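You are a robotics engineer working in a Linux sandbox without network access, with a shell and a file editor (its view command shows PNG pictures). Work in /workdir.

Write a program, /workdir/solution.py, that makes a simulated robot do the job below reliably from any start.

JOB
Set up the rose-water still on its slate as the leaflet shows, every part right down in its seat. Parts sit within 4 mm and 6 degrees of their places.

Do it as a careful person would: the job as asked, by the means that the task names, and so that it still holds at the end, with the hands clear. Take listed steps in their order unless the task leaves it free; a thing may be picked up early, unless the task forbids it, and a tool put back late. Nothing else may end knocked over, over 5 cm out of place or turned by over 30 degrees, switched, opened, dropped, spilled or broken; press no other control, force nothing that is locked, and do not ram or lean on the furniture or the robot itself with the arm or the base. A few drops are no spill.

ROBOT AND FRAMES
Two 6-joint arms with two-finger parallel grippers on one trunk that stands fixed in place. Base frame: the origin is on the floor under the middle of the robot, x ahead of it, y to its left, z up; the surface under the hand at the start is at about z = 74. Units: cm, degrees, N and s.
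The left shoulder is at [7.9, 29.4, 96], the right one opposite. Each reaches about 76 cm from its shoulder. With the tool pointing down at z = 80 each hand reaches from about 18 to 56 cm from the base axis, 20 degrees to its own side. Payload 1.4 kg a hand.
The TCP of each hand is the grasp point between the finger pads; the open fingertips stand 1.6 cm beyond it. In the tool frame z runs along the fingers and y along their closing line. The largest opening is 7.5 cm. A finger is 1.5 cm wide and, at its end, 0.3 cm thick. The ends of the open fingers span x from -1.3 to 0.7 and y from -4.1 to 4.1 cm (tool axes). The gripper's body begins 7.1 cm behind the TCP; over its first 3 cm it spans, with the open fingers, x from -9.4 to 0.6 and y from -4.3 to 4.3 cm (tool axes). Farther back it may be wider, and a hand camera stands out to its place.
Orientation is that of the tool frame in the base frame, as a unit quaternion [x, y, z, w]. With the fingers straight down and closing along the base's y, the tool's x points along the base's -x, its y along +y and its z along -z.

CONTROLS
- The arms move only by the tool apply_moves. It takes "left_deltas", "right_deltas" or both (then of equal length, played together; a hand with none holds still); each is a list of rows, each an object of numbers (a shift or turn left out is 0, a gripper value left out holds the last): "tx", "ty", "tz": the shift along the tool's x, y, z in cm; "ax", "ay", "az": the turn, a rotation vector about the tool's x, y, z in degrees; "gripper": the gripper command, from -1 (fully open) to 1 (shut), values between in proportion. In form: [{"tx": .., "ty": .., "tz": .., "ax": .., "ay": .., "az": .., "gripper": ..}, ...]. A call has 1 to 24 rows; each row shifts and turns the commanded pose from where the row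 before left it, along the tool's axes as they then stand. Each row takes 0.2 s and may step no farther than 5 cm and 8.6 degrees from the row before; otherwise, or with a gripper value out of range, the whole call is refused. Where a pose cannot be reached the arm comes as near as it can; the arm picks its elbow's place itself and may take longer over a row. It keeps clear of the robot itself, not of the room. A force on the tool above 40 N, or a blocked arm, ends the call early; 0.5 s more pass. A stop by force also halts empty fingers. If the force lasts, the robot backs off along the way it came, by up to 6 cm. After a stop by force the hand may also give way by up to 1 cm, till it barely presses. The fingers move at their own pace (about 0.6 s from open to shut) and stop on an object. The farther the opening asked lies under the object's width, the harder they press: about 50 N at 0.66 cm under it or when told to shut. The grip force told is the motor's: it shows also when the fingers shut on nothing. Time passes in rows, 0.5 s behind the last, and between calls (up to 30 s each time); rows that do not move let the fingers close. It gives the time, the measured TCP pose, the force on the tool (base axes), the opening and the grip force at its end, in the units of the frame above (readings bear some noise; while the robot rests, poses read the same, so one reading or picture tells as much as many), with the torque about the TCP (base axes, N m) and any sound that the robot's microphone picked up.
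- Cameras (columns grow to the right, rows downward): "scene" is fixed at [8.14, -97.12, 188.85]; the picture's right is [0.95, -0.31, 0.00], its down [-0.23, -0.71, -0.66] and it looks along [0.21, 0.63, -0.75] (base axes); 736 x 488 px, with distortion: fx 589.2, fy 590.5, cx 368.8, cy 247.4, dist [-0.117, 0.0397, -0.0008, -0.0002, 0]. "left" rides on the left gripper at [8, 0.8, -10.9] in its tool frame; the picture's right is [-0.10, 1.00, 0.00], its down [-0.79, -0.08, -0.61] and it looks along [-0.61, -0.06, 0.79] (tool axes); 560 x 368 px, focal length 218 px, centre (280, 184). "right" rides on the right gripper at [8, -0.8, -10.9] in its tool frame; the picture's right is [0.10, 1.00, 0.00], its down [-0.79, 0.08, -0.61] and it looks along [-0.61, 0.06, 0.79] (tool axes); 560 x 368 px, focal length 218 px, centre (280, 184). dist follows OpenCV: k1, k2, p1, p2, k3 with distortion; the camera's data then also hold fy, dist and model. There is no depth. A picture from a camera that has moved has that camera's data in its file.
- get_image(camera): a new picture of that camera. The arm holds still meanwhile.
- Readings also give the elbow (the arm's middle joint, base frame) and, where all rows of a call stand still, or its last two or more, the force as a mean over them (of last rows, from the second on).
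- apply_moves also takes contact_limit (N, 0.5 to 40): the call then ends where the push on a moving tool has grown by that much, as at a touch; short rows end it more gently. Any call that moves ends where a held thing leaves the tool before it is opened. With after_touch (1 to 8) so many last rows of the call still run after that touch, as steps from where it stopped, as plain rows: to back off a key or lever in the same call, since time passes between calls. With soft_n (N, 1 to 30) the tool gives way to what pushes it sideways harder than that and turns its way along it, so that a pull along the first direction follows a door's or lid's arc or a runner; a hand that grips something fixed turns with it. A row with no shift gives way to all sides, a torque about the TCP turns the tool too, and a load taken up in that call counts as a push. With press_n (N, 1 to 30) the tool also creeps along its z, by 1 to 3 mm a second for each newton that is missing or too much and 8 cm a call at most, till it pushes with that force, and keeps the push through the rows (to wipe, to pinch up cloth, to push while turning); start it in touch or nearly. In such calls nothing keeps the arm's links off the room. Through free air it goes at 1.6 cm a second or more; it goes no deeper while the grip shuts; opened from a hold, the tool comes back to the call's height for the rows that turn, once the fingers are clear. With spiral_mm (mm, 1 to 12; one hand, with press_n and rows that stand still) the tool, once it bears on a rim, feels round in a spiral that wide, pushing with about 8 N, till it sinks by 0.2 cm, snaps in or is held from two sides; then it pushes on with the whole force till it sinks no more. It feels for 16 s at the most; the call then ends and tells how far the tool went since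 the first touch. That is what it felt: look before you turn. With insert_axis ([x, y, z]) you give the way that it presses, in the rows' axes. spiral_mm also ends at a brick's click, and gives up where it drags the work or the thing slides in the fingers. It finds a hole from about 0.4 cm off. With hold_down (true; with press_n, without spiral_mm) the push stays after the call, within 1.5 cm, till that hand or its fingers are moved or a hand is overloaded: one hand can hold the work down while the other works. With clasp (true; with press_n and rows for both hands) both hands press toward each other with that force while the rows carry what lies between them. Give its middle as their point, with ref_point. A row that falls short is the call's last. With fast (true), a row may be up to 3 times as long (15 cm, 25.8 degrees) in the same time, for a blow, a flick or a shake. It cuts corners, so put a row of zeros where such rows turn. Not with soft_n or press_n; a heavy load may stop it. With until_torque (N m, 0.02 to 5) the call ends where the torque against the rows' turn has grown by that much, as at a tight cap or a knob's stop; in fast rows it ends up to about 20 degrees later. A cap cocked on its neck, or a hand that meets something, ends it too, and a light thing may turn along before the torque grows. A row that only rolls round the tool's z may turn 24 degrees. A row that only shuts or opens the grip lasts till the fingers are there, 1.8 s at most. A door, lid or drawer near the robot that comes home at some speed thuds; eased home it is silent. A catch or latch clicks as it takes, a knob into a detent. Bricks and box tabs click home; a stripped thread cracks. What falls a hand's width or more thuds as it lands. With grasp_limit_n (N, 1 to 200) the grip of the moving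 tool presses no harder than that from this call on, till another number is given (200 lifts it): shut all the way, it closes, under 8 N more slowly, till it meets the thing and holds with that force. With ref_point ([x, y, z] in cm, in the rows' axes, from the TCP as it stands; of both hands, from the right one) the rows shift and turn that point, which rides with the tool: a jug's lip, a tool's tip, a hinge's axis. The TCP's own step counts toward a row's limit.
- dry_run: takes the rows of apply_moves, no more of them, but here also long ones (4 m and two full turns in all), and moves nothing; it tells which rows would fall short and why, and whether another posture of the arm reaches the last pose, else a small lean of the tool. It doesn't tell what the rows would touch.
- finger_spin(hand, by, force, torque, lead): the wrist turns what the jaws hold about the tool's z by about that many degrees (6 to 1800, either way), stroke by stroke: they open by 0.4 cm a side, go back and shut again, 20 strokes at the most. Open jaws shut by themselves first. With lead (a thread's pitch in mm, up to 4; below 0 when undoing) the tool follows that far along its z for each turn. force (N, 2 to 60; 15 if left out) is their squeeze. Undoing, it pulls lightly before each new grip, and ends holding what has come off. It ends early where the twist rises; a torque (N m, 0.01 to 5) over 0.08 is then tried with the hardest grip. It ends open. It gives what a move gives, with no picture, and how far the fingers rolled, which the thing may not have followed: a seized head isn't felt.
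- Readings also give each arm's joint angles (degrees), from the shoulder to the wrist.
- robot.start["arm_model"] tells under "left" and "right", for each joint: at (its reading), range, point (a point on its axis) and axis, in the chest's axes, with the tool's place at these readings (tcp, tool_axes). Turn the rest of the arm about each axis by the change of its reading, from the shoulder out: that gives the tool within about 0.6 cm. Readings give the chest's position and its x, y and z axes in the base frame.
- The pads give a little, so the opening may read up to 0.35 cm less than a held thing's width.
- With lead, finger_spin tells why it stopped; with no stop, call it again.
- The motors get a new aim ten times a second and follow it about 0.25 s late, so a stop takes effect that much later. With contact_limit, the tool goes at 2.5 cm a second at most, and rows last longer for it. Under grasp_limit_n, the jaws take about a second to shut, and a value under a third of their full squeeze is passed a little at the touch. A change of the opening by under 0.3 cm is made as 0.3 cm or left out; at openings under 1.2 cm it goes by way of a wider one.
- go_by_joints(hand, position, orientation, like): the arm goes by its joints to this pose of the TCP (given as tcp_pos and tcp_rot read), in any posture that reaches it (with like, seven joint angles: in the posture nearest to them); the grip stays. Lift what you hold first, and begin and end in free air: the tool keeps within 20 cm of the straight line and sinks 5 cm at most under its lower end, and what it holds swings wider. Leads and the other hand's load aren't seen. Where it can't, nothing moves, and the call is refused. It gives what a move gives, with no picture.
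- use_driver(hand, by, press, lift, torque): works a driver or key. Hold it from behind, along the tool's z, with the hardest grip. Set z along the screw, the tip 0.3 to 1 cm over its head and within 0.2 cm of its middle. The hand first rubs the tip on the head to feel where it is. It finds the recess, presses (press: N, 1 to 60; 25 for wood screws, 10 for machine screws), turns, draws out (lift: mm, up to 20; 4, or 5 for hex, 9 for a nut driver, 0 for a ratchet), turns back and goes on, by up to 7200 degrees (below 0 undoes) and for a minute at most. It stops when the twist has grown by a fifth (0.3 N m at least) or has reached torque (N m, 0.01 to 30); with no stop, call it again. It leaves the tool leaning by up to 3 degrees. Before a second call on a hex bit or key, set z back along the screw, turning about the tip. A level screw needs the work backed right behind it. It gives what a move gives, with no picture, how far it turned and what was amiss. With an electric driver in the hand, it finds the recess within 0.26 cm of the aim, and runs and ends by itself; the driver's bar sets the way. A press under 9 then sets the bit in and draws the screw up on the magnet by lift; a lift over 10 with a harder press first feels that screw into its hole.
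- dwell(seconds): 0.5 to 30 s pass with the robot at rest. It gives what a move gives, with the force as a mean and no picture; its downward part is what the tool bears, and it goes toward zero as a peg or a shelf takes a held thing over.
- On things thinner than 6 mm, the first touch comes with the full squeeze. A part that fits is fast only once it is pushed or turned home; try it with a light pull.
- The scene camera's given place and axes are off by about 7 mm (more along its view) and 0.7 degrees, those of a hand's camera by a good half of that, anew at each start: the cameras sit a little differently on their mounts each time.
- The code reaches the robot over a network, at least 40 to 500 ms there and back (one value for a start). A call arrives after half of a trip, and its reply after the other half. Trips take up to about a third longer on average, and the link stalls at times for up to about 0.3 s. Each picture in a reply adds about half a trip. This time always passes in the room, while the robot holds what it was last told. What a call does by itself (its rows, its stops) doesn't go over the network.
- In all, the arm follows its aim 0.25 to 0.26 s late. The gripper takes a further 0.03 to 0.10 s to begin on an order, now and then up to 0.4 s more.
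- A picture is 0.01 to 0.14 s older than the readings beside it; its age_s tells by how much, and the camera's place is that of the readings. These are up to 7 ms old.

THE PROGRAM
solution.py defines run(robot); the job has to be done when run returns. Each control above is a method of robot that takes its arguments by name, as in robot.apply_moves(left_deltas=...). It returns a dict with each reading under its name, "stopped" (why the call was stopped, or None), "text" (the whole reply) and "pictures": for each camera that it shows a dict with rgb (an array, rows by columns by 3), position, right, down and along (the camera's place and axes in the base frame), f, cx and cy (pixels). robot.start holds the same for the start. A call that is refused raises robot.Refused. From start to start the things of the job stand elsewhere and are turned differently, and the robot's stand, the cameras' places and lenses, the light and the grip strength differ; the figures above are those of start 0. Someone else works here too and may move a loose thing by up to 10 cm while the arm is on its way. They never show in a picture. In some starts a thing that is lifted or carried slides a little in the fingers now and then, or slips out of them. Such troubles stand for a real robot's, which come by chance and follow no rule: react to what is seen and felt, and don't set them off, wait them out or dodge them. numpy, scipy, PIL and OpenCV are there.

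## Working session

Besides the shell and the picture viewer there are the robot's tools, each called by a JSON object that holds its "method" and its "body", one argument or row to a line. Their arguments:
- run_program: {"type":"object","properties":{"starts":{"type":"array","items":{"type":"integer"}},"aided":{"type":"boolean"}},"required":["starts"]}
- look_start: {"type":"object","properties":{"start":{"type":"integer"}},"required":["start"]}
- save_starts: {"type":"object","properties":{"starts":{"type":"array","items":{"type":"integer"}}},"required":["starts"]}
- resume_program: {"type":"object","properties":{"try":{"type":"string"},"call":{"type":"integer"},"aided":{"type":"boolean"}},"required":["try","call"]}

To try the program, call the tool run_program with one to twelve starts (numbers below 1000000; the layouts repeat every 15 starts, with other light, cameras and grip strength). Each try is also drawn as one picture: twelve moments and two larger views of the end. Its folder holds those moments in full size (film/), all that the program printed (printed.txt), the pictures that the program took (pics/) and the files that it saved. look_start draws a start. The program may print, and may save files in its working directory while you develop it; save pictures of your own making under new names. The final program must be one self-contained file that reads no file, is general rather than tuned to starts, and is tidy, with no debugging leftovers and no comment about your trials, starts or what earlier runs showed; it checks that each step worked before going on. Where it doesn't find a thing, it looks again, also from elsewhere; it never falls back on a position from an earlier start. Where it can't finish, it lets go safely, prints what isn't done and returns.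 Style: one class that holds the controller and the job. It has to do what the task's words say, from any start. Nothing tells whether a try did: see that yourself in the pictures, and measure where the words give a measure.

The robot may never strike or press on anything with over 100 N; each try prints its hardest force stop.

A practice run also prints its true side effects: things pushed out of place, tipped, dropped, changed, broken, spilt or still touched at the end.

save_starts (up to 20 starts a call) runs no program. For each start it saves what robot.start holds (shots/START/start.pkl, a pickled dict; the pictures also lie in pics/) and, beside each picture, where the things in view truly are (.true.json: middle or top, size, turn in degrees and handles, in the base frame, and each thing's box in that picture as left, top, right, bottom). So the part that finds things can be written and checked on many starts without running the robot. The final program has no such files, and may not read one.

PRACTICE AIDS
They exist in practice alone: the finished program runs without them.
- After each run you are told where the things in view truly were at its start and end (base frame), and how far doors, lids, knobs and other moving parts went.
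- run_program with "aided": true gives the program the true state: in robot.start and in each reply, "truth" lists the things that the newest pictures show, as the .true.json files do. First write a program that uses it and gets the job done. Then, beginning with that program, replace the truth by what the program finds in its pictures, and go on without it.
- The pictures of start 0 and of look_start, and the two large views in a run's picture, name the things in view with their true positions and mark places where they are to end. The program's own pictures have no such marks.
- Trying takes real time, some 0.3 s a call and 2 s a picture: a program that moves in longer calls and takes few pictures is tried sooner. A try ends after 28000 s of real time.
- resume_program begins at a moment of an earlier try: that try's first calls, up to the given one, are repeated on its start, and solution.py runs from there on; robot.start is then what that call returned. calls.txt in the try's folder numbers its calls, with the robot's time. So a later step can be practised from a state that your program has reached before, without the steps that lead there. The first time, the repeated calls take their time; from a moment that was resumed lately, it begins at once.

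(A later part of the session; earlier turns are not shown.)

```bash
cd /workdir && cat src/h_find.py
```

```text
    # ------------------------------------------------------------------------------------------------ finding

    def prepare(self, view):
        """Gives a view its colours against the table's, and weights for the pixels that nothing known explains."""
        kept, self.x = self.x, self.x.copy()
        self.x[view.arm.at][WANDER] = view.wander
        view.items, self.x = self.stage(view), kept
        if not hasattr(view, 'tint'):
            points = carry(inv(view.T), grid(np.arange(32, 85, 1.5), np.arange(-62, 63, 1.5), [TABLE]))
            points = points[~self.hidden(view, view.items, points)]
            if len(points) > 150:
                view.arm.table.append(np.median(sample(view.rgb, project(view, points)), axis=0))
            view.tint = tint(view.rgb, np.median(view.arm.table, axis=0))
        solids, rests, slate, rings = np.zeros((4, *view.rgb.shape[:2]), np.float32)
        for key, item in view.items.items():
            for shell in item.body.shells:
                points = carry(item.T, shell)
                pixels = project(view, points[points[:, 2] > 1]).round().clip(-9999, 9999).astype(np.int32)
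                if len(pixels) > 2:
                    mask = {SLATE: slate, DRILLED: rests, STEPPED: rests}.get(key, solids)
                    cv2.fillConvexPoly(mask, cv2.convexHull(pixels), 1)
            if key == SLATE:
                points = carry(item.T, item.body.skin[item.body.paint == 'brass', :3])
                rings[tuple(project(view, points[in_frame(view, points)]).round().astype(int).T[::-1])] = 1
        if self.inland is not None:
            top = np.float32(self.inland.reshape(FIELD_SIZE) > 0)
            solids = np.maximum(solids, 1 - cv2.warpPerspective(top, cell_pixels(view, 0), view.rgb.shape[1::-1]))
        solids, rests, slate = (cv2.dilate(mask, np.ones((3, 3))) for mask in (solids, rests, slate))
        view.open = (1 - solids) * (1 - rests)
        view.explained = np.max([solids, rests * paint_share(view, 'wood'), slate * paint_share(view, 'slate'),
                                 cv2.dilate(rings, np.ones((7, 7)))], axis=0)

    def sights(self, thing, T, views, most=5):
        """The best views of a thing at the pose T, each with the thing's pose from the camera and its edges."""
        sights = []
        centre = middle(thing, T)
        for view in sorted(views, key=lambda view: norm(view.T[:3, 3] - centre)):
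            item = Record(key=thing.name, body=thing.body, T=inv(view.T) @ T)
            if len(sights) < most and self.show_edges(view, {**view.items, thing.name: item}, thing.name):
                sights.append((view, item.T, item.edges))
        return sights

    def rate(self, thing, T, views):
        """The share of a thing's edges at the pose T that the views bear out, each within its own small error."""
        found, length = 0, 15
        for sight in self.sights(thing, T, views):
            fit = polish([sight], sigmas(0.003 * norm(sight[1][:3, 3]), 0.1), np.zeros(6))
            found, length = found + fit.merit, length + fit.length
        return found / length

    def refine(self, thing, T, views, shift, free):
        """The pose near T at which a thing's edges fit the views best; unless it is free it stays as it rests."""
        swing = min(45 / thing.body.radius, 9)
        frame = adjoint(pose(thing.body.centre, T[:3, :3].T))
        yaw = 1 if abs(T[2, 2]) > 0.99 and thing.name not in UNROUND else swing
        play = sigmas(shift / 2, 1.3 * swing) if free else sigmas([shift, shift, 0.15], [0.7, 0.7, yaw])
        covariance = frame @ play @ frame.T
        for scale in (1, 0.4, 0.1) if free else (1, 0.1):
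            sights = self.sights(thing, T, views)
            if sights:
                T = T @ twist(match_edges(sights, covariance * scale, self.rng, 700, 1))
        return T

    def lying(self, thing, views, allowed, fallen):
        """Likely poses of a thing on the bare table by its colours, each with its merit."""
        poses = table_poses(thing, fallen)
        tall = 1 if thing.name == LEAFLET else max(carry(T, thing.body.cloud)[:, 2].max() for T in poses)
        volume = paint_volume(views, set(thing.body.paint), int(tall / CELL) + 3)
        fits = np.array([paint_fit(volume, thing.body, T) for T in poses]) * allowed
        least, most = (0.35, 30) if fallen and thing.name in STEPS else (0.5, 6 if thing.name in TIPPY else 3)
        least, guesses = max(0.08, least * fits.max()), []
        while len(guesses) < most and fits.max() > least:
            k, i, j = np.unravel_index(fits.argmax(), fits.shape)
            guesses.append((fits.max(), pose([*(FIELD_CORNER + CELL * np.array([i, j])), TABLE]) @ poses[k]))
            alike = [angle(T[:3, 2], poses[k][:3, 2]) < 50 for T in poses]
            fits[alike, max(i - 6, 0):i + 7, max(j - 6, 0):j + 7] = 0
        return guesses

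    def leaning(self, thing, views):
        """Likely poses of a thing on or against others by its colours, each with its merit."""
        volume, world = paint_volume(views, set(thing.body.paint), 44), self.world()
        cells = np.argwhere((volume > 0.25) & (self.inland.reshape(FIELD_SIZE) > 0))
        seeds = CELLS[0] + CELL * cells[:, [1, 2, 0]]
        room = self.free_space(seeds, world, table=0)
        volume[tuple(cells[room < -0.2].T)] = -0.5
        seeds, guesses = seeds[(room > 0) & (room < 3)], []
        poses, merits = tumble_fit(volume, thing.body, seeds, self.rng) if len(seeds) else ([], np.zeros(0))
        for i in np.argsort(-merits)[:(merits > 0.1).sum()]:
            alike = [norm(middle(thing, T) - middle(thing, poses[i])) < 2.5 and angle(T[:3, 2], poses[i][:3, 2]) < 25
                     for _, T in guesses]
            if len(guesses) < 12 and not any(alike) and -0.8 < self.clearance(thing, poses[i], world, 0) < 1:
                guesses.append((merits[i], poses[i]))
        return guesses

    def clearance(self, thing, T, world, table=TABLE):
        return self.free_space(carry(T, thing.body.cloud[::3]), world, table=table).min()

    def sunk(self, thing, T):
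        """The pose T, moved straight down or up till the thing just bears on what is under it."""
        world, T = self.world(thing.name), pose(Z) @ T
        for _ in range(25):
            T = pose(-(self.clearance(thing, T, world) + 0.05).clip(0, 3) * Z) @ T
        return T

    def guesses(self, thing, views, allowed, fallen):
        """Poses worth trying for a thing, each with its merit and whether the thing is free to tilt there."""
        homes = [self.things[rest].T @ seat for name, rest, seat in STANDS
                 if name == thing.name and self.things[rest].T is not None]
        guesses = [(0.4, T, False) for T in homes]
        if fallen or not homes:
            guesses += [(merit, T, False) for merit, T in self.lying(thing, views, allowed, fallen)]
        if fallen and thing.name in STEPS:
            guesses += [(merit, T, True) for merit, T in self.leaning(thing, views)]
            if STEPS[thing.name].base in self.seated + [SLATE] and self.things[SLATE].T is not None:
                guesses.append((0.3, self.seat_pose(thing.name), True))
        if thing.name in self.lost:
            leans = [np.zeros(3)] + list(0.4 * ring(6)) * (thing.name in STEPS)
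            guesses += [(0.3, self.sunk(thing, self.lost[thing.name] @ twist(np.r_[0, 0, 0, lean], thing.body.centre)),
                         thing.name in STEPS) for lean in leans]
        return guesses

    def offers(self, thing, guesses, views):
        """Each guess fitted to the views and rated, if there is room for it; it ranks lower upside down."""
        for merit, T, free in guesses:
            T = self.refine(thing, T, views, 0.8 + 0.04 * thing.body.radius, free)
            if thing.name in UNROUND:
                spins = T @ spin(np.array(UNROUND[thing.name][1]))
                T = self.refine(thing, max(spins, key=lambda T: self.rate(thing, T, views)), views, 0.25, free)
            if self.has_room(thing, T) and not (free and self.clearance(thing, T, self.world()) > 0.5):
                rating = self.rate(thing, T, views) - 0.02 * (1 - T[2, 2]) - 0.03 * free
                yield Record(thing=thing, T=T, place=middle(thing, T), merit=merit, rating=rating,
                             rank=rating + 0.3 * merit - 0.1 * (T[2, 2] < -0.9))

    def search(self, things, views, fallen=False):
        """The poses that views offer for things, one for each place, the best borne out first."""
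        def best(offers):
            return [offer for offer in sorted(offers, key=lambda offer: -offer.rank) if not any(
                rival.thing is offer.thing and rival.rank > offer.rank and norm(rival.place - offer.place) < 2
                for rival in offers)]

        for view in views:
            self.prepare(view)
        allowed = (self.inland > 1.2) & (CELLS[:, 0] < 87) & (self.free_space(CELLS + Z, self.world()) > 0)
        found = []
        for thing in things:
            guesses = self.guesses(thing, views, allowed.reshape(FIELD_SIZE), fallen)
            offers = best(list(self.offers(thing, guesses, views)))
            for near in offers[:3 * (fallen and thing.body.radius < 4)]:
                turned = [pose([*(near.place - middle(thing, T))[:2], TABLE]) @ T for T in table_poses(thing, fallen)]
                offers += self.offers(thing, [(near.merit, T, False) for T in turned], views)
            found += offers
        return best(found)

    def has_room(self, thing, T):
        return self.clearance(thing, T, self.world(*[rest for name, rest, _ in STANDS if name == thing.name])) > -0.6

    def accept(self, offer, least):
        """Gives a missing thing an offered pose if that is borne out so well and there is room for it."""
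        thing = offer.thing
        if thing.T is None and offer.rating > least and self.has_room(thing, offer.T):
            self.put(thing, offer.T, self.standing(offer.T, 0.3))
            self.lost.pop(thing.name, None)

    @staticmethod
    def standing(T, shift):
        """The covariance of a thing that rests at about the pose T."""
        flat = adjoint(pose(R=T[:3, :3].T))
        upright = T[2, 2] > 0.995 and T[2, 3] < TABLE + 0.4
        return flat @ sigmas([shift, shift, 0.03 if upright else 0.1], [0.15, 0.15, 3] if upright else 2.5) @ flat.T

    def anchor(self, views):
        """Finds the slate while the cameras' true poses are still unknown; tells whether that worked."""
        slate, tries = self.things[SLATE], []
        for view in views:
            self.prepare(view)
            tries += [(merit, view, T) for merit, T in self.lying(slate, [view], True, False)[:1]]
        before, results = self.belief(), [(0.15, self.belief())]
        for _, view, T in sorted(tries, key=lambda t: -t[0])[:3]:
            for flip in (0, 180):
                self.believe(before)
                self.put(slate, T @ spin(flip), sigmas([7, 7, 0.02], [0.05, 0.05, 5]))
                item = self.stage(view)[SLATE]
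                self.learn(skew(unit(inv(item.T)[:3, 3])) @ item.A[:3], np.zeros(3), np.eye(3))
                same_arm = [view] + [other for _, other, _ in tries if other.arm is view.arm][:2]
                seen = [s for s in (self.absorb(other).support.get(SLATE) for other in same_arm) if s]
                borne = sum((s.share - 0.3) * s.length for s in seen) / sum([s.length for s in seen], 100)
                results.append((borne, self.belief()))
        self.believe(max(results, key=lambda result: result[0])[1])
        return slate.T is not None

    def reconcile(self, views):
        """Works out the arms' errors and the things' poses anew from the views, starting from what is known."""
        self.P = block_diag(*[0.25 * part for part in ARM_ERRORS] * 2, np.zeros((len(self.x) - 60,) * 2))
        for thing in self.things.values():
            if thing.T is not None:
                self.put(thing, thing.T, self.standing(thing.T, 0.5))
        for view in sorted(views, key=lambda v: -sum(s.length for key, s in v.support.items() if key in self.things)):
            self.absorb(view)

    def take_stock(self, views):
        """Finds what isn't known yet in the views, the large things first."""
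        if self.things[SLATE].T is None:
            if not self.anchor(views):
                return
            slate = self.things[SLATE].T[:3, 3]
            for view in sorted(views, key=lambda view: angle(view.T[:3, 2], slate - view.T[:3, 3])):
                self.prepare(self.absorb(view))
            self.inland = table_top(views, self.things[SLATE].T[:3, :3])
        for names in ROUNDS + [list(self.things)]:
            wanted = [self.things[name] for name in names if self.things[name].T is None]
            if wanted:
                for offer in self.search(wanted, views):
                    self.accept(offer, 0.4)
                if names is ROUNDS[1] or names is ROUNDS[-1]:
                    self.reconcile(views)

    def inspect(self, target, count, elevations, distances):
        """Views of a place from several sides."""
        views = []
        for arm in sorted((arm for arm in self.arms if not arm.held), key=lambda arm: norm(arm.root - target)):
            if len(views) < count:
                self.park(self.other(arm))
                self.open_to(arm, 0.4)
                for q in self.viewpoints(arm, target, elevations, distances, self.other_balls(arm))[:60]:
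                    eye = (self.posture(arm, q)[0] @ arm.mount)[:3, 3]
                    if len(views) < count and all(angle(eye - target, view.T[:3, 3] - target) > 20 for view in views):
                        path = self.route(arm, q)
                        if path is not None:
                            self.follow(arm, path)
                            views.append(self.look(arm))
        return views

    def missing(self):
        return [t for name, t in self.things.items() if t.T is None and (name in STEPS or name in self.lost)]

    def strays(self):
        """The loose things that pictures have failed to show in their places."""
        return [thing for name, thing in self.things.items()
                if thing.T is not None and thing.misses > 1 and not thing.holder and name not in self.seated + [SLATE]]

    def sweep(self, swerve):
        """Views of the whole table from both hands."""
        views = []
        for arm in self.arms:
            self.park(self.other(arm))
            self.open_to(arm, 0.4)
            for heading, *spot in SURVEY:
                self.travel(arm, self.around_root(arm, heading + swerve, *spot))
                views.append(self.shoot(arm) if self.inland is None else self.look(arm))
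        return views

    def survey(self):
        """Looks over the whole table, and again from elsewhere for what that doesn't show."""
        views = []
        for swerve in (0, 9):
            if self.inland is None:
                views += self.sweep(swerve)
                self.take_stock(views)
        if self.inland is None:
            raise Setback('the slate is nowhere to be seen')
        self.comb(views, [None])

    def comb(self, views, places):
        """Looks round some places, then all over the table, and closely at what is likely, till nothing is missing.

        The place None stands for a sweep of the whole table, unless there are views and no other places.
        """
        tried = []
        for place in places + list(grid([72, 45], [-30, 30, 0, -55, 55], [TABLE])):
            if not self.missing():
                return
            if place is not None:
                views += self.inspect(np.r_[place[:2], TABLE + 2], 4, [58, 45, 70], [30, 36, 44])
            elif len(places) > 1 or not views:
                views += self.sweep(0)
            for again in (True, True, False):
                offers = self.search(self.missing(), views, fallen=True)
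                for offer in offers:
                    inspected = any(norm(offer.place - near) < 4 for near in tried)
                    self.accept(offer, 0.58 if not inspected else 0.44 if offer.rank < 0.5 else 0.37)
                likely = [offer.place for offer in offers if offer.thing.T is None and offer.rating > 0.15
                          and all(norm(offer.place - near) > 4 for near in tried)]
                if not (likely and again):
                    break
                tried.append(likely[0])
                views += self.inspect(likely[0], 3, [50, 35, 65, 80], [19, 23, 28, 36])

    def lose(self, thing):
        self.lost[thing.name], thing.T = thing.T, None

    def find_lost(self, wanted):
        """Looks for the things that aren't where they were, once all has come to rest, and for a missing wanted one."""
        for attempt in range(4):
            strays = self.strays()
            if not strays and (wanted is None or wanted.T is not None or attempt > 1):
                return
            for thing in strays:
                self.lose(thing)
            self.robot.dwell(seconds=10)
            places = np.array([middle(self.things[name], T) for name, T in self.lost.items()]).reshape(-1, 3)
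            self.comb([], list(places[spread(places * [1, 1, 0], 15)]) + [None])
            for name in set(self.lost) - set(STEPS):
                self.put(self.things[name], self.lost.pop(name), sigmas(0.3, 1))
```

```bash
cd /workdir && cat src/i_plan.py
```

```text
    # ----------------------------------------------------------------------------------------------- planning

    def balls(self, arm, q, width, held=None):
        """The balls of an arm in the base frame, for one posture or many; those of a held thing come last."""
        T, joints, _ = self.posture(arm, q)
        sets = [hand_balls(arm.side, width)]
        if held is not None:
            points = held.body.cloud[spread(held.body.cloud, 1.1)]
            sets.append(np.c_[carry(held.T, points), np.tile([0.15, 0.6], (len(points), 1))])
        sets = [np.concatenate([carry(T, b[:, :3]), np.broadcast_to(b[:, 3:], q.shape[:-1] + (len(b), 2))], -1)
                for b in sets]
        return np.concatenate([sets[0], link_balls(joints)] + sets[1:], -2)

    def world(self, *without):
        """The poses of the things that stand free, but for those named."""
        return {name: t.T for name, t in self.things.items() if not (t.T is None or t.holder or name in without)}

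    def free_space(self, points, world, others=None, table=TABLE):
        """How far points are from the table, the robot's beam, the things of a world and some other balls."""
        flat = points.reshape(-1, 3)
        d = np.where(flat[:, 0] > 25, flat[:, 2] - table, box_distance(flat, [25, -99, 0], [200, 99, table]))
        d = np.minimum(d, box_distance(flat, [-30, -45, 0], [15, 45, 91]))
        low, high = flat.min(0, initial=999), flat.max(0, initial=-999)
        for name, T in world.items():
            body = self.things[name].body
            if box_distance(carry(T, [body.centre])[0], low, high) < body.radius + 9:
                local = carry(inv(T), flat)
                bound = box_distance(local, body.low, body.high)
                near = bound < np.minimum(d, 8)
                bound[near] = body.distance(local[near])
                d = np.minimum(d, bound)
        if others is not None:
            near = box_distance(flat, others[:, :3].min(0), others[:, :3].max(0)) < 20
            d[near] = np.minimum(d[near], ball_distance(flat[near], others))
        return d.reshape(points.shape[:-1])

    def gaps(self, arm, q, width, world, held=None, others=None):
        """For postures q the gap round each ball of the arm, and the balls."""
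        balls = self.balls(arm, q, width, held)
        gaps = self.free_space(balls[..., :3], world, None if others is None else others + ARMS_APART) - balls[..., 3]
        for link in (ARM_BALLS - 3, ARM_BALLS - 2, ARM_BALLS - 1):
            own = norm(balls[..., :3] - balls[..., link, None, :3], axis=-1) - balls[..., 3] - 4
            own[..., HAND_BALLS:ARM_BALLS] = np.inf
            gaps = np.minimum(gaps, own)
        return gaps, balls

    def headroom(self):
        """The height up to which a missing thing may reach."""
        return TABLE + max([min(2 * thing.body.radius + 1, 12) for thing in self.missing()], default=0)

    def other_balls(self, arm):
        other = self.other(arm)
        balls = self.balls(other, other.q, other.width, other.held)
        return balls[np.r_[0:FINGER_BALLS:5, FINGER_BALLS:ARM_BALLS, ARM_BALLS:len(balls):4]]

    def tightness(self, arm, T, width, world, clash=np.inf):
        """The cost of the hand at the poses T with these openings; more than a brush of its fingers is a clash."""
        q = self.joints_for(arm, T)
        cost = np.where(np.isfinite(strain(q)), 0.0, np.inf)
        for w in np.unique(width):
            some = np.isfinite(cost) & (width == w)
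            if some.any():
                gaps, balls = self.gaps(arm, q[some], w, world)
                worst = (gaps / balls[..., 4]).min(-1)
                fits = (gaps > np.where(np.arange(ARM_BALLS) < FINGER_BALLS, -0.2, 0.2 * balls[..., 4])).all(-1)
                toll = 5 * np.maximum(1 - worst, 0) ** 2 + np.maximum(1 - worst / 3, 0) + 15 * (worst < 0.2)
                cost[some] = toll + np.where(fits, 0, clash)
        return cost

    def reach_costs(self, arm, grips, T, rise, wanted=True):
        """The cost of each grip on a part at T for the arm's joints alone, there and so much higher."""
        hands = T @ grips.T
        cost = np.full(hands.shape[:2], np.inf)
        up, half = hands[..., 2, :], opening(grips.gap) / 2
        corners = ((8.6, 0, -11.7, 1.6), (0, 4, -8.5, 1.6), (0.6, half, 1.55, 0), (0, half, 1.55, 0),
                   (0.7, half + 2.5, -6, 0))
        lowest = np.min([up @ [x, 0, z, 1] - abs(up[..., 1]) * y - room for x, y, z, room in corners], axis=0)
        some = wanted & np.isfinite(grips.cost) & (up[..., 2] < 0.3) & (lowest > TABLE)
        some &= (hands[..., :2, 2] * (hands[..., :2, 3] - arm.root[:2])).sum(-1) > -28
        cost[some] = sum(strain(self.joints_for(arm, pose(h * Z) @ hands[some])) for h in (0, rise)) / 2
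        return cost + ((angle(hands[..., :3, 2], -Z) - 38) / 45) ** 2 + grips.cost / 2

    def grip_costs(self, arm, grips, T, rise, world, wanted=True):
        """The full cost of each grip on a part at T, and the way by which the open hand comes and goes."""
        name, cost = grips.name, self.reach_costs(arm, grips, T, rise, wanted)
        ways = np.zeros(cost.shape + (3,))
        width = np.broadcast_to(opening(grips.gap), cost.shape)
        hands, without, within = T @ grips.T, {k: v for k, v in world.items() if k != name}, {**world, name: T}
        shut = np.broadcast_to(grips.gap, cost.shape)
        for lift, gap, things, share in ((0, width, within, 1), (0, shut, without, 0.5),
                                         (rise / 2, shut, without, 0.3), (rise, shut, without, 0.3)):
            some = np.isfinite(cost)
            cost[some] += share * self.tightness(arm, pose(lift * Z) @ hands[some], gap[some], things)
        some = np.isfinite(cost)
        options = np.array([unit(up * Z - back * hands[some][:, :3, 2]) for up, back in ((0, 1), (1, 1.001), (1, 0))])
        tight = np.array([np.max([self.tightness(arm, pose(far * way) @ hands[some], width[some], within) * share
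                                  for far, share in ((1, 1), (2.5, 1), (APPROACH, 2))], axis=0) for way in options])
        cost[some] += tight.min(0) / 2
        ways[some] = options[tight.argmin(0), np.arange(some.sum())]
        return cost, ways

    def fold(self, name, cost):
        """The least of the costs of grips that are alike by the part's symmetry."""
        return cost.reshape(STEPS[name].turns or SPINS, -1, cost.shape[1]).min(0)

    def transfer(self, name, source, target, world):
        """The best way to carry a part in one grip between two places, each a pose and the rise needed there."""
        best, grips, copies = None, self.things[name].grips, STEPS[name].turns or SPINS
        for arm in self.arms:
            usable = np.isfinite(sum(self.fold(name, self.reach_costs(arm, grips, *end)) for end in (source, target)))
            ends = []
            for end in (source, target):
                ends.append(self.grip_costs(arm, grips, *end, world, np.tile(usable, (copies, 1))))
                usable = usable & np.isfinite(self.fold(name, ends[-1][0]))
            total = sum(self.fold(name, cost) for cost, _ in ends)
            if total.min() < (best.cost if best else np.inf):
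                first, kind = np.unravel_index(total.argmin(), total.shape)
                cost, ways = ends[0]
                take = min(range(first, SPINS, len(total)), key=lambda i: cost[i, kind])
                best = Record(arm=arm, cost=total.min(), total=total.min(), grip=grips.T[take, kind],
                              gap=grips.gap[kind], rough=grips.rough[kind], way=ways[take, kind], rise=source[1],
                              finish=self.insert)
        return best

    def seating(self, thing, T, rise):
        """The best way to carry a part in one grip from the pose T to its seat when its turn has come."""
        name = thing.name
        return self.transfer(name, (T, rise), (self.seat_pose(name), STEPS[name].clear), self.world_before(name))

    def delivery(self, thing, T, rise):
        """How a thing, as it sits in the hand, is best turned at the pose T, and the open hand's way out; or None."""
        spins = ALL_ROUND[::SPINS // (STEPS[thing.name].turns or SPINS)]
        grips = Record(name=thing.name, T=spins @ inv(thing.T), gap=np.array([thing.holder.gap]), cost=0)
        cost, ways = self.grip_costs(thing.holder, grips, T, rise, self.world())
        return Record(spin=spins[cost.argmin(), 0], exit=ways[cost.argmin(), 0]) if np.isfinite(cost.min()) else None

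    def seat_pose(self, name, ideal=False):
        """Where a part is to end: in line with the slate, on its base as that stands, will stand or ideally would."""
        def under(base):
            known = base == SLATE or base in self.seated and not ideal
            return self.things[base].T if known else self.seat_pose(base, ideal)

        R = self.things[SLATE].T[:3, :3]
        if name == PIPE:
            a, b = carry(under(HELMET), [6.8 * Z])[0], carry(under(COIL), [11.8 * Z])[0]
            x = unit(b - a + 5 * R[:, 2])
            y = unit(np.cross(R[:, 2], x))
            return pose((a + b) / 2 - 3.7 * R[:, 2], np.c_[x, y, np.cross(x, y)])
        base, seat, mouth = under(STEPS[name].base), STEPS[name].seat, STEPS[name].mouths[-1]
        return pose(carry(base, [seat[:3, 3] + mouth * Z])[0] - mouth * R[:, 2], R)

    def world_before(self, name):
        """The poses of the free things as they will be when it is a part's turn."""
        earlier = list(STEPS)[:list(STEPS).index(name)]
        return {**self.world(), **{part: self.seat_pose(part) for part in earlier if part not in self.seated}}

    def spots(self, thing, leaning, *worlds):
        """Poses for leaving a part at roomy places on the table, each with a cost; it may be left leaning, to fall."""
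        cells = CELLS[(self.inland > thing.body.radius + 4) & (CELLS[:, 0] < 64) & (CELLS[:, :2] % 2 == 0).all(1)]
        room = np.min([self.free_space(cells + h * Z, {k: T for k, T in world.items() if k != thing.name}, table=0)
                       for h in (1, 6, 11) for world in worlds], axis=0) - thing.body.radius
        costs = np.maximum(6 - room, 0) / 2 + norm(cells - self.place(thing)[:3, 3], axis=1) / 60
        order = [i for i in np.argsort(costs) if room[i] > 1.5]
        order = [order[k] for k in sorted(spread(cells[order], 8))[:24]]
        return [Record(T=pose(cells[i]) @ spin(23 * k + a) @ s.T, cost=2.5 + costs[i] + s.cost, rest=s.rest,
                       steady=s.steady)
                for s in stances(thing.name, thing.body) if s.steady or leaning for k, i in enumerate(order)
                for a in range(0, 360, 60 if s.T[2, 2] < 0.99 or STEPS[thing.name].turns else 360)]

    def staging(self, thing, now, later, leaning=False):
        """The best first move of a part, in the world now, on a way by up to three spots to its seat later.

        The more often the part has been laid down, the more it costs to lay it the same way up once more.
        """
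        def costs(T, rise, *worlds):
            each = [sum(self.grip_costs(arm, thing.grips, T, rise, world)[0] for world in worlds) / len(worlds)
                    if worlds else self.reach_costs(arm, thing.grips, T, rise) + 1 for arm in self.arms]
            row = np.ravel([self.fold(thing.name, cost) for cost in each])
            return np.flatnonzero(np.isfinite(row)), row[np.isfinite(row)], len(row)

        def joined(holding):
            """For each spot the least sum of a grip's cost there and its given cost."""
            return np.array([(holding[grips] + cost).min(initial=np.inf) for grips, cost, _ in rows])

        def merged(rows, extras):
            """For each grip the least of its costs in some rows, each with an extra."""
            holding = np.full(rows[0][2], np.inf)
            for (grips, cost, _), extra in zip(rows, extras):
                holding[grips] = np.minimum(holding[grips], cost + extra)
            return holding

        source, spots = (thing.T, self.rise(thing)), self.spots(thing, leaning, now, later)
        first = merged([costs(*source, now)], [0])
        last = merged([costs(self.seat_pose(thing.name), STEPS[thing.name].clear, later)], [0])
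        if not spots or np.isinf(first.min() + last.min()):
            return None
        rows, checked = [costs(spot.T, LIFT) for spot in spots], set()
        tolls, steady, rest = map(np.array, zip(*[(spot.cost, spot.steady, spot.rest) for spot in spots]))
        tolls += (2 * thing.laid + 6 * ~steady) * (abs(rest - thing.T[2, 2]) < 0.1)
        while len(checked) < 60:
            holding = last
            for _ in range(3):
                onward = np.where(steady, joined(holding), np.inf)
                fallen = np.where(rest[:, None] == rest, onward, np.inf).min(1) + 4
                onward = np.where(steady, onward, fallen) + tolls
                holding = np.minimum(last, merged(rows, onward))
            totals = joined(first) + onward
            if len(checked) > 12 and min(totals[list(checked)]) < totals.min() + 3:
                totals[[i not in checked for i in range(len(spots))]] = np.inf
            best = totals.argmin()
            if np.isinf(totals[best]):
                return None
            if best in checked:
                plan = self.transfer(thing.name, source, (spots[best].T, LIFT), now)
                plan.total, plan.finish = totals[best], partial(self.set_down, T=spots[best].T, steady=steady[best])
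                return plan
            rows[best] = costs(spots[best].T, LIFT, *([now] if later is now else [now, later]))
            checked.add(best)
        return None

    def relay(self, thing, world):
        """The best way for one hand to pick a part up and pass it in the air to the other, which can seat it."""
        ends = (thing.T, self.rise(thing)), (self.seat_pose(thing.name), STEPS[thing.name].clear)
        grips, turns = thing.grips, Rotation.from_quat(self.rng.normal(size=(4000, 4))).as_matrix()
        places = pose(self.rng.uniform([33, -10, 92], [44, 10, 104], (len(turns), 3)), turns) @ pose(-thing.body.centre)
        plans = []
        for giver in self.arms:
            sides = []
            for arm, end in zip((giver, self.other(giver)), ends):
                cost, ways = self.grip_costs(arm, grips, *end, world)
                some = np.unravel_index(np.argsort(cost + 6 * self.rng.random(cost.shape), axis=None)[:50], cost.shape)
                hand = hand_balls(arm.side, 4)[FINGER_BALLS % 4::4]
                sides.append(Record(arm=arm, grip=grips.T[some], gap=grips.gap[some[1]], way=ways[some],
                                    cost=cost[some] + 2 * strain(self.joints_for(arm, places[:, None] @ grips.T[some])),
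                                    hand=carry(grips.T[some], hand[:, :3]), size=hand[:, 3]))
            a, b = sides
            apart = (norm(a.hand[:, None, :, None] - b.hand[:, None], axis=-1) - a.size[:, None] - b.size).min((2, 3))
            total = a.cost[..., None] + b.cost[:, None] + np.where(apart > 6, 20 / apart, np.inf)
            least = total.min((1, 2))
            for n in np.argsort(least)[:min(np.isfinite(least).sum(), 60)]:
                i, j = np.unravel_index(total[n].argmin(), apart.shape)
                take, seat = (Record(arm=s.arm, grip=s.grip[k], gap=s.gap[k], way=s.way[k], rough=False,
                                     cost=least[n], target=places[n]) for s, k in ((a, i), (b, j)))
                if self.can_meet(take, seat, {name: T for name, T in world.items() if name != thing.name}):
                    take.rise, take.finish = ends[0][1], partial(self.pass_on, plan=seat)
                    seat.way = -(seat.target @ seat.grip)[:3, 2]
                    plans.append(take)
                    break
        return min(plans, key=lambda plan: plan.cost, default=None)

    def can_meet(self, one, other, world):
        """Whether each of two hands has room to come to its grip, and to go, while the other is at its own."""
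        for stays, moves in ((one, other), (other, one)):
            others = self.balls(stays.arm, self.joints_for(stays.arm, stays.target @ stays.grip), opening(stays.gap))
            arm, way = moves.arm, pose(-np.linspace(0, APPROACH + 1, 4)[:, None] * Z)
            q = self.joints_for(arm, moves.target @ moves.grip @ way)
            if np.isinf(strain(q).sum()) or self.gaps(arm, q, opening(moves.gap), world, others=others)[0].min() < 1.5:
                return False
        return True

    def touches(self, arm, points):
        """Some random hand poses within reach that have the fingertips at one of the points."""
        heading = np.degrees(np.arctan2(*(points[0] - arm.root)[1::-1]))
        R = tool_turn(*self.rng.uniform([heading - 50, 0, -90], [heading + 50, 75, 90], (6000, 3)).T)
        T = pose(self.rng.choice(points, len(R)), R) @ pose(-1.2 * Z)
        return T[np.isfinite(strain(self.joints_for(arm, T)))][:200]

    def pinch(self, thing, world):
        """A makeshift grip on a part as it lies, bred from random hand poses; good only for laying it elsewhere."""
        points, plans = carry(thing.T, surface(thing.body, self.rng)), []
        for arm in self.arms:
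            T = self.touches(arm, points)
            cost, gap, slope = np.full((3, len(T)), np.inf)
            for size in np.linspace(1, 0.1, 180 * bool(len(T))):
                trial = T @ twist(size * self.rng.normal(size=(len(T), 6)) * np.repeat([0.5, 0.1], 3))
                span, centre, slip = pad_contacts(carry(inv(trial), points))
                trial = trial @ pose(centre[:, None] * Y)
                risk = slip / 2 + strain(self.joints_for(arm, trial))
                risk += self.tightness(arm, trial, opening(span.round()), world, 9)
                better = risk < cost
                T[better], gap[better], slope[better], cost[better] = (v[better] for v in (trial, span, slip, risk))
                order = np.argsort(cost)[np.arange(len(T)) % (len(T) - len(T) // 60)]
                T, gap, slope, cost = T[order], gap[order], slope[order], cost[order]
            safe = slope < 52
            if safe.any():
                grips = Record(name=thing.name, T=inv(thing.T) @ T[None, safe], gap=gap[safe], cost=slope[safe])
                cost, ways = (values[0] for values in self.grip_costs(arm, grips, thing.T, self.rise(thing), world))
                plans += [Record(arm=arm, cost=cost[i], grip=grips.T[0, i], gap=grips.gap[i], way=ways[i], rough=True,
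                                 rise=self.rise(thing), finish=self.put_aside) for i in np.flatnonzero(cost < np.inf)]
        return min(plans, key=lambda plan: plan.cost, default=None)

    def clearing(self, thing, rest, most):
        """The best short shove of an empty rest after which a pinch of a part beside it costs so much at most."""
        world, others, plans = self.world(), self.world(rest.name, thing.name), []
        for way in (X, -X, Y, -Y):
            moved, along = {**world, rest.name: rest.T @ pose(SHOVE * way)}, rest.T[:3, :3] @ way
            if min(self.clearance(rest, T, others, 0) for T in (rest.T, moved[rest.name])) < 0.8:
                continue
            pinch = self.clearance(rest, moved[rest.name], {thing.name: thing.T}, 0) > -0.3 and self.pinch(thing, moved)
            face = carry(rest.T, grid([-2, 0, 2], [1.7, 2.4]) @ [np.cross(Z, way), Z] - way * (rest.body.high + 1))
            for arm in self.arms if pinch and pinch.cost < most else ():
                T = np.vstack([self.touches(arm, face) @ pose(3.9 * side * Y) for side in (1, -1) * 20])
                cost, balls = strain(self.joints_for(arm, T)), hand_balls(arm.side, 7.5)
                for shift in np.vstack([np.outer([0, 0.5, 1], SHOVE * along), np.outer([0.5, 1], APPROACH * Z)]):
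                    things = {**world, rest.name: pose(shift * [1, 1, 0]) @ rest.T}
                    cost += self.tightness(arm, pose(shift) @ T, np.full(len(T), 7.5), things)
                    T, cost = T[cost < 15], cost[cost < 15]
                    room = self.free_space(carry(pose(shift) @ T, balls[:, :3]), others, table=0) - balls[:, 3]
                    cost += 12 * np.maximum(2.4 - room.min(1), 0) ** 2
                plans += [Record(arm=arm, cost=pinch.cost + c, T=hand, way=along) for c, hand in zip(cost, T) if c < 18]
        return min(plans, key=lambda plan: plan.cost, default=None)

    def rise(self, thing):
        """How far a part has to be lifted straight up from where it is."""
        off = (thing.T - self.seat_pose(thing.name))[:3, 3]
        return max(LIFT, STEPS[thing.name].clear - off[2]) if norm(off[:2]) < 3 else LIFT

    def route(self, arm, goal):
        """Postures, one for each row, that take the arm to the goal clear of everything; None if there are none."""
        world, others = self.world(), self.other_balls(arm)
        nodes = [arm.q, goal]
        for T in self.posture(arm, np.array(nodes))[0]:
            inward = unit((arm.root - T[:3, 3]) * [1, 1, 0])
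            shifts = grid([0, 4, 9, 16, 26], [0, 7, 15, 25])[1:] @ [Z, inward]
            nodes += list(self.joints_for(arm, pose(np.vstack([shifts, -7 * T[:3, 2], -14 * T[:3, 2]])) @ T))
            nodes += list(self.joints_for(arm, np.array([
                pose(arm.root + turn(Z, a) @ [r, 0, z], tool_turn(a, angle(T[:3, 2], -Z)))
                for a in (-35, 0, 35) for r, z in ((27, 2), (36, 16))])))
        nodes = np.array([q for i, q in enumerate(nodes) if i < 2 or np.isfinite(strain(q))])
        gaps, balls = self.gaps(arm, nodes, arm.width, world, arm.held, others)
        room = gaps.min(1)
        keep = (room > 1) | (np.arange(len(nodes)) < 2)
        nodes, marks = nodes[keep], balls[keep][:, [0, HAND_BALLS - 3, HAND_BALLS], :3]
        lengths = norm(marks[:, None] - marks, axis=-1).max(-1) + 0.1 * abs(nodes[:, None] - nodes).max(-1)
        costs, tried = lengths * 1.4 + 3, {}
        for attempt in range(150):
            if attempt == 45:
                costs *= [[1 if (i, j) in tried else 4 for j in range(len(nodes))] for i in range(len(nodes))]
            before = dijkstra(np.where(np.isfinite(costs), costs, 0), indices=0, return_predecessors=True)[1]
            chain = [1]
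            while chain[0] > 0:
                chain.insert(0, before[chain[0]])
            if chain[0] < 0:
                return None
            legs = list(zip(chain, chain[1:]))
            if all(leg in tried for leg in legs):
                return self.pace(arm, *map(np.concatenate, zip(*[tried[leg] for leg in legs])))
            for i, j in set(legs) - set(tried):
                t = np.linspace(0, 1, int(lengths[i, j] / 1.2) + 3)
                path = nodes[i] + t[:, None] * (nodes[j] - nodes[i])
                gaps, balls = self.gaps(arm, path, arm.width, world, arm.held, others)
                gap, least = gaps.min(1), np.ones(len(t))
                for end, away in ((0, t), (1, 1 - t)):
                    if end in (i, j):
                        least = np.minimum(least, room[end] - 0.15 + 0.06 * away * lengths[i, j])
                low = (balls[..., 2] - balls[..., 3]).min(1)
                toll = 1 + 12 * np.maximum(1 - gap / 4, 0) ** 2 + 0.6 * (low < TABLE + 14) + 8 * (low < self.headroom())
                costs[i, j] = lengths[i, j] * toll.mean() + 3 if (gap >= least).all() else np.inf
                tried[i, j] = path, gap
        return None

    def wriggle(self, arm):
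        """Postures, found by a random tree of short runs, by which an arm works its way out of a tight place."""
        def room(q):
            return self.gaps(arm, q, arm.width, self.world(), arm.held, self.other_balls(arm))[0].min(-1)

        paths, step = [arm.q[None]], np.array([0.8, 1, 1.4, 2.2, 2.2, 3])
        least = min(room(arm.q) - 0.05, 0.7)
        for _ in range(150):
            ends = np.array([path[-1] for path in paths]) / step
            crowd = cKDTree(ends).query_ball_point(ends, 5, return_length=True) ** -2.0
            parents = [paths[i] for i in self.rng.choice(len(paths), 40, p=crowd / crowd.sum())]
            runs = np.array([path[-1] + np.outer(range(1, 6), self.rng.uniform(-step, step)) for path in parents])
            for path, run, gaps in zip(parents, runs, np.where(np.isfinite(strain(runs)), room(runs), -1)):
                free = np.cumprod(gaps > least).sum()
                if free:
                    paths.append(np.vstack([path, run[:free]]))
                    if gaps[free - 1] > 4:
                        return paths[-1]
        return paths[0]

    def pace(self, arm, path, gap):
        """Spaces postures along a path for rows: slow where room is short and toward both ends."""
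        T = forward(arm, path)[0]
        shift = norm(np.diff(T[:, :3, 3], axis=0), axis=1)
        swing = np.degrees(Rotation.from_matrix((inv(T[:-1]) @ T[1:])[:, :3, :3]).magnitude())
        run = np.cumsum(np.maximum(shift, swing * 0.55))
        speed = np.clip(np.minimum(0.8 * gap[1:], 0.9 + 0.35 * np.minimum(run, run[-1] - run)), 0.8, 3.2)
        rows = np.r_[0, np.cumsum(np.diff(run, prepend=0) / speed + 1e-6)]
        at = np.linspace(0, rows[-1], int(rows[-1]) + 2)[1:]
        return np.array([np.interp(at, rows, q) for q in path.T]).T

    def viewpoints(self, arm, target, elevations, distances, others, across=None):
        """Postures from which the camera has a free look at a point, best first; best across the given direction."""
        world = self.world()
        heading, elevation, far, aside = grid(np.arange(-120, 121, 12), elevations, distances, [-25, 0, 25]).T
        R = tool_turn(heading + aside, 90 - elevation - 15)
        rays = tool_turn(heading, 90 - elevation)[..., 2]
        eyes = target - far[:, None] * rays
        q = self.joints_for(arm, pose(eyes - R @ arm.mount[:3, 3], R))
        cost = strain(q) + far / 12 + abs(aside) / 100 + abs(elevation - elevations[0]) / 40
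        if across is not None:
            cost += 3 * (unit(rays[:, :2]) @ unit(across[:2])) ** 2
        some = np.argsort(cost)[:min(np.isfinite(cost).sum(), 260)]
        q, cost = q[some], cost[some]
        if not len(q):
            return q
        gaps, balls = self.gaps(arm, q, 0.5, world, others=others)
        room = np.where(balls[..., 2] > self.headroom(), gaps, 0).min(1)
        line = target + np.linspace(0.14, 1, 14)[:, None] * (eyes[some, None] - target)
        beside = {name: T for name, T in world.items() if norm(T[:2, 3] - target[:2]) > 2}
        sight = self.free_space(line, beside, others).min(1)
        cost += np.where(room > 2.5, np.maximum(5 - room, 0) / 2, np.inf) + 1.2 * np.maximum(2 - sight, 0)
        return q[np.argsort(cost)[:np.isfinite(cost).sum()]]
```

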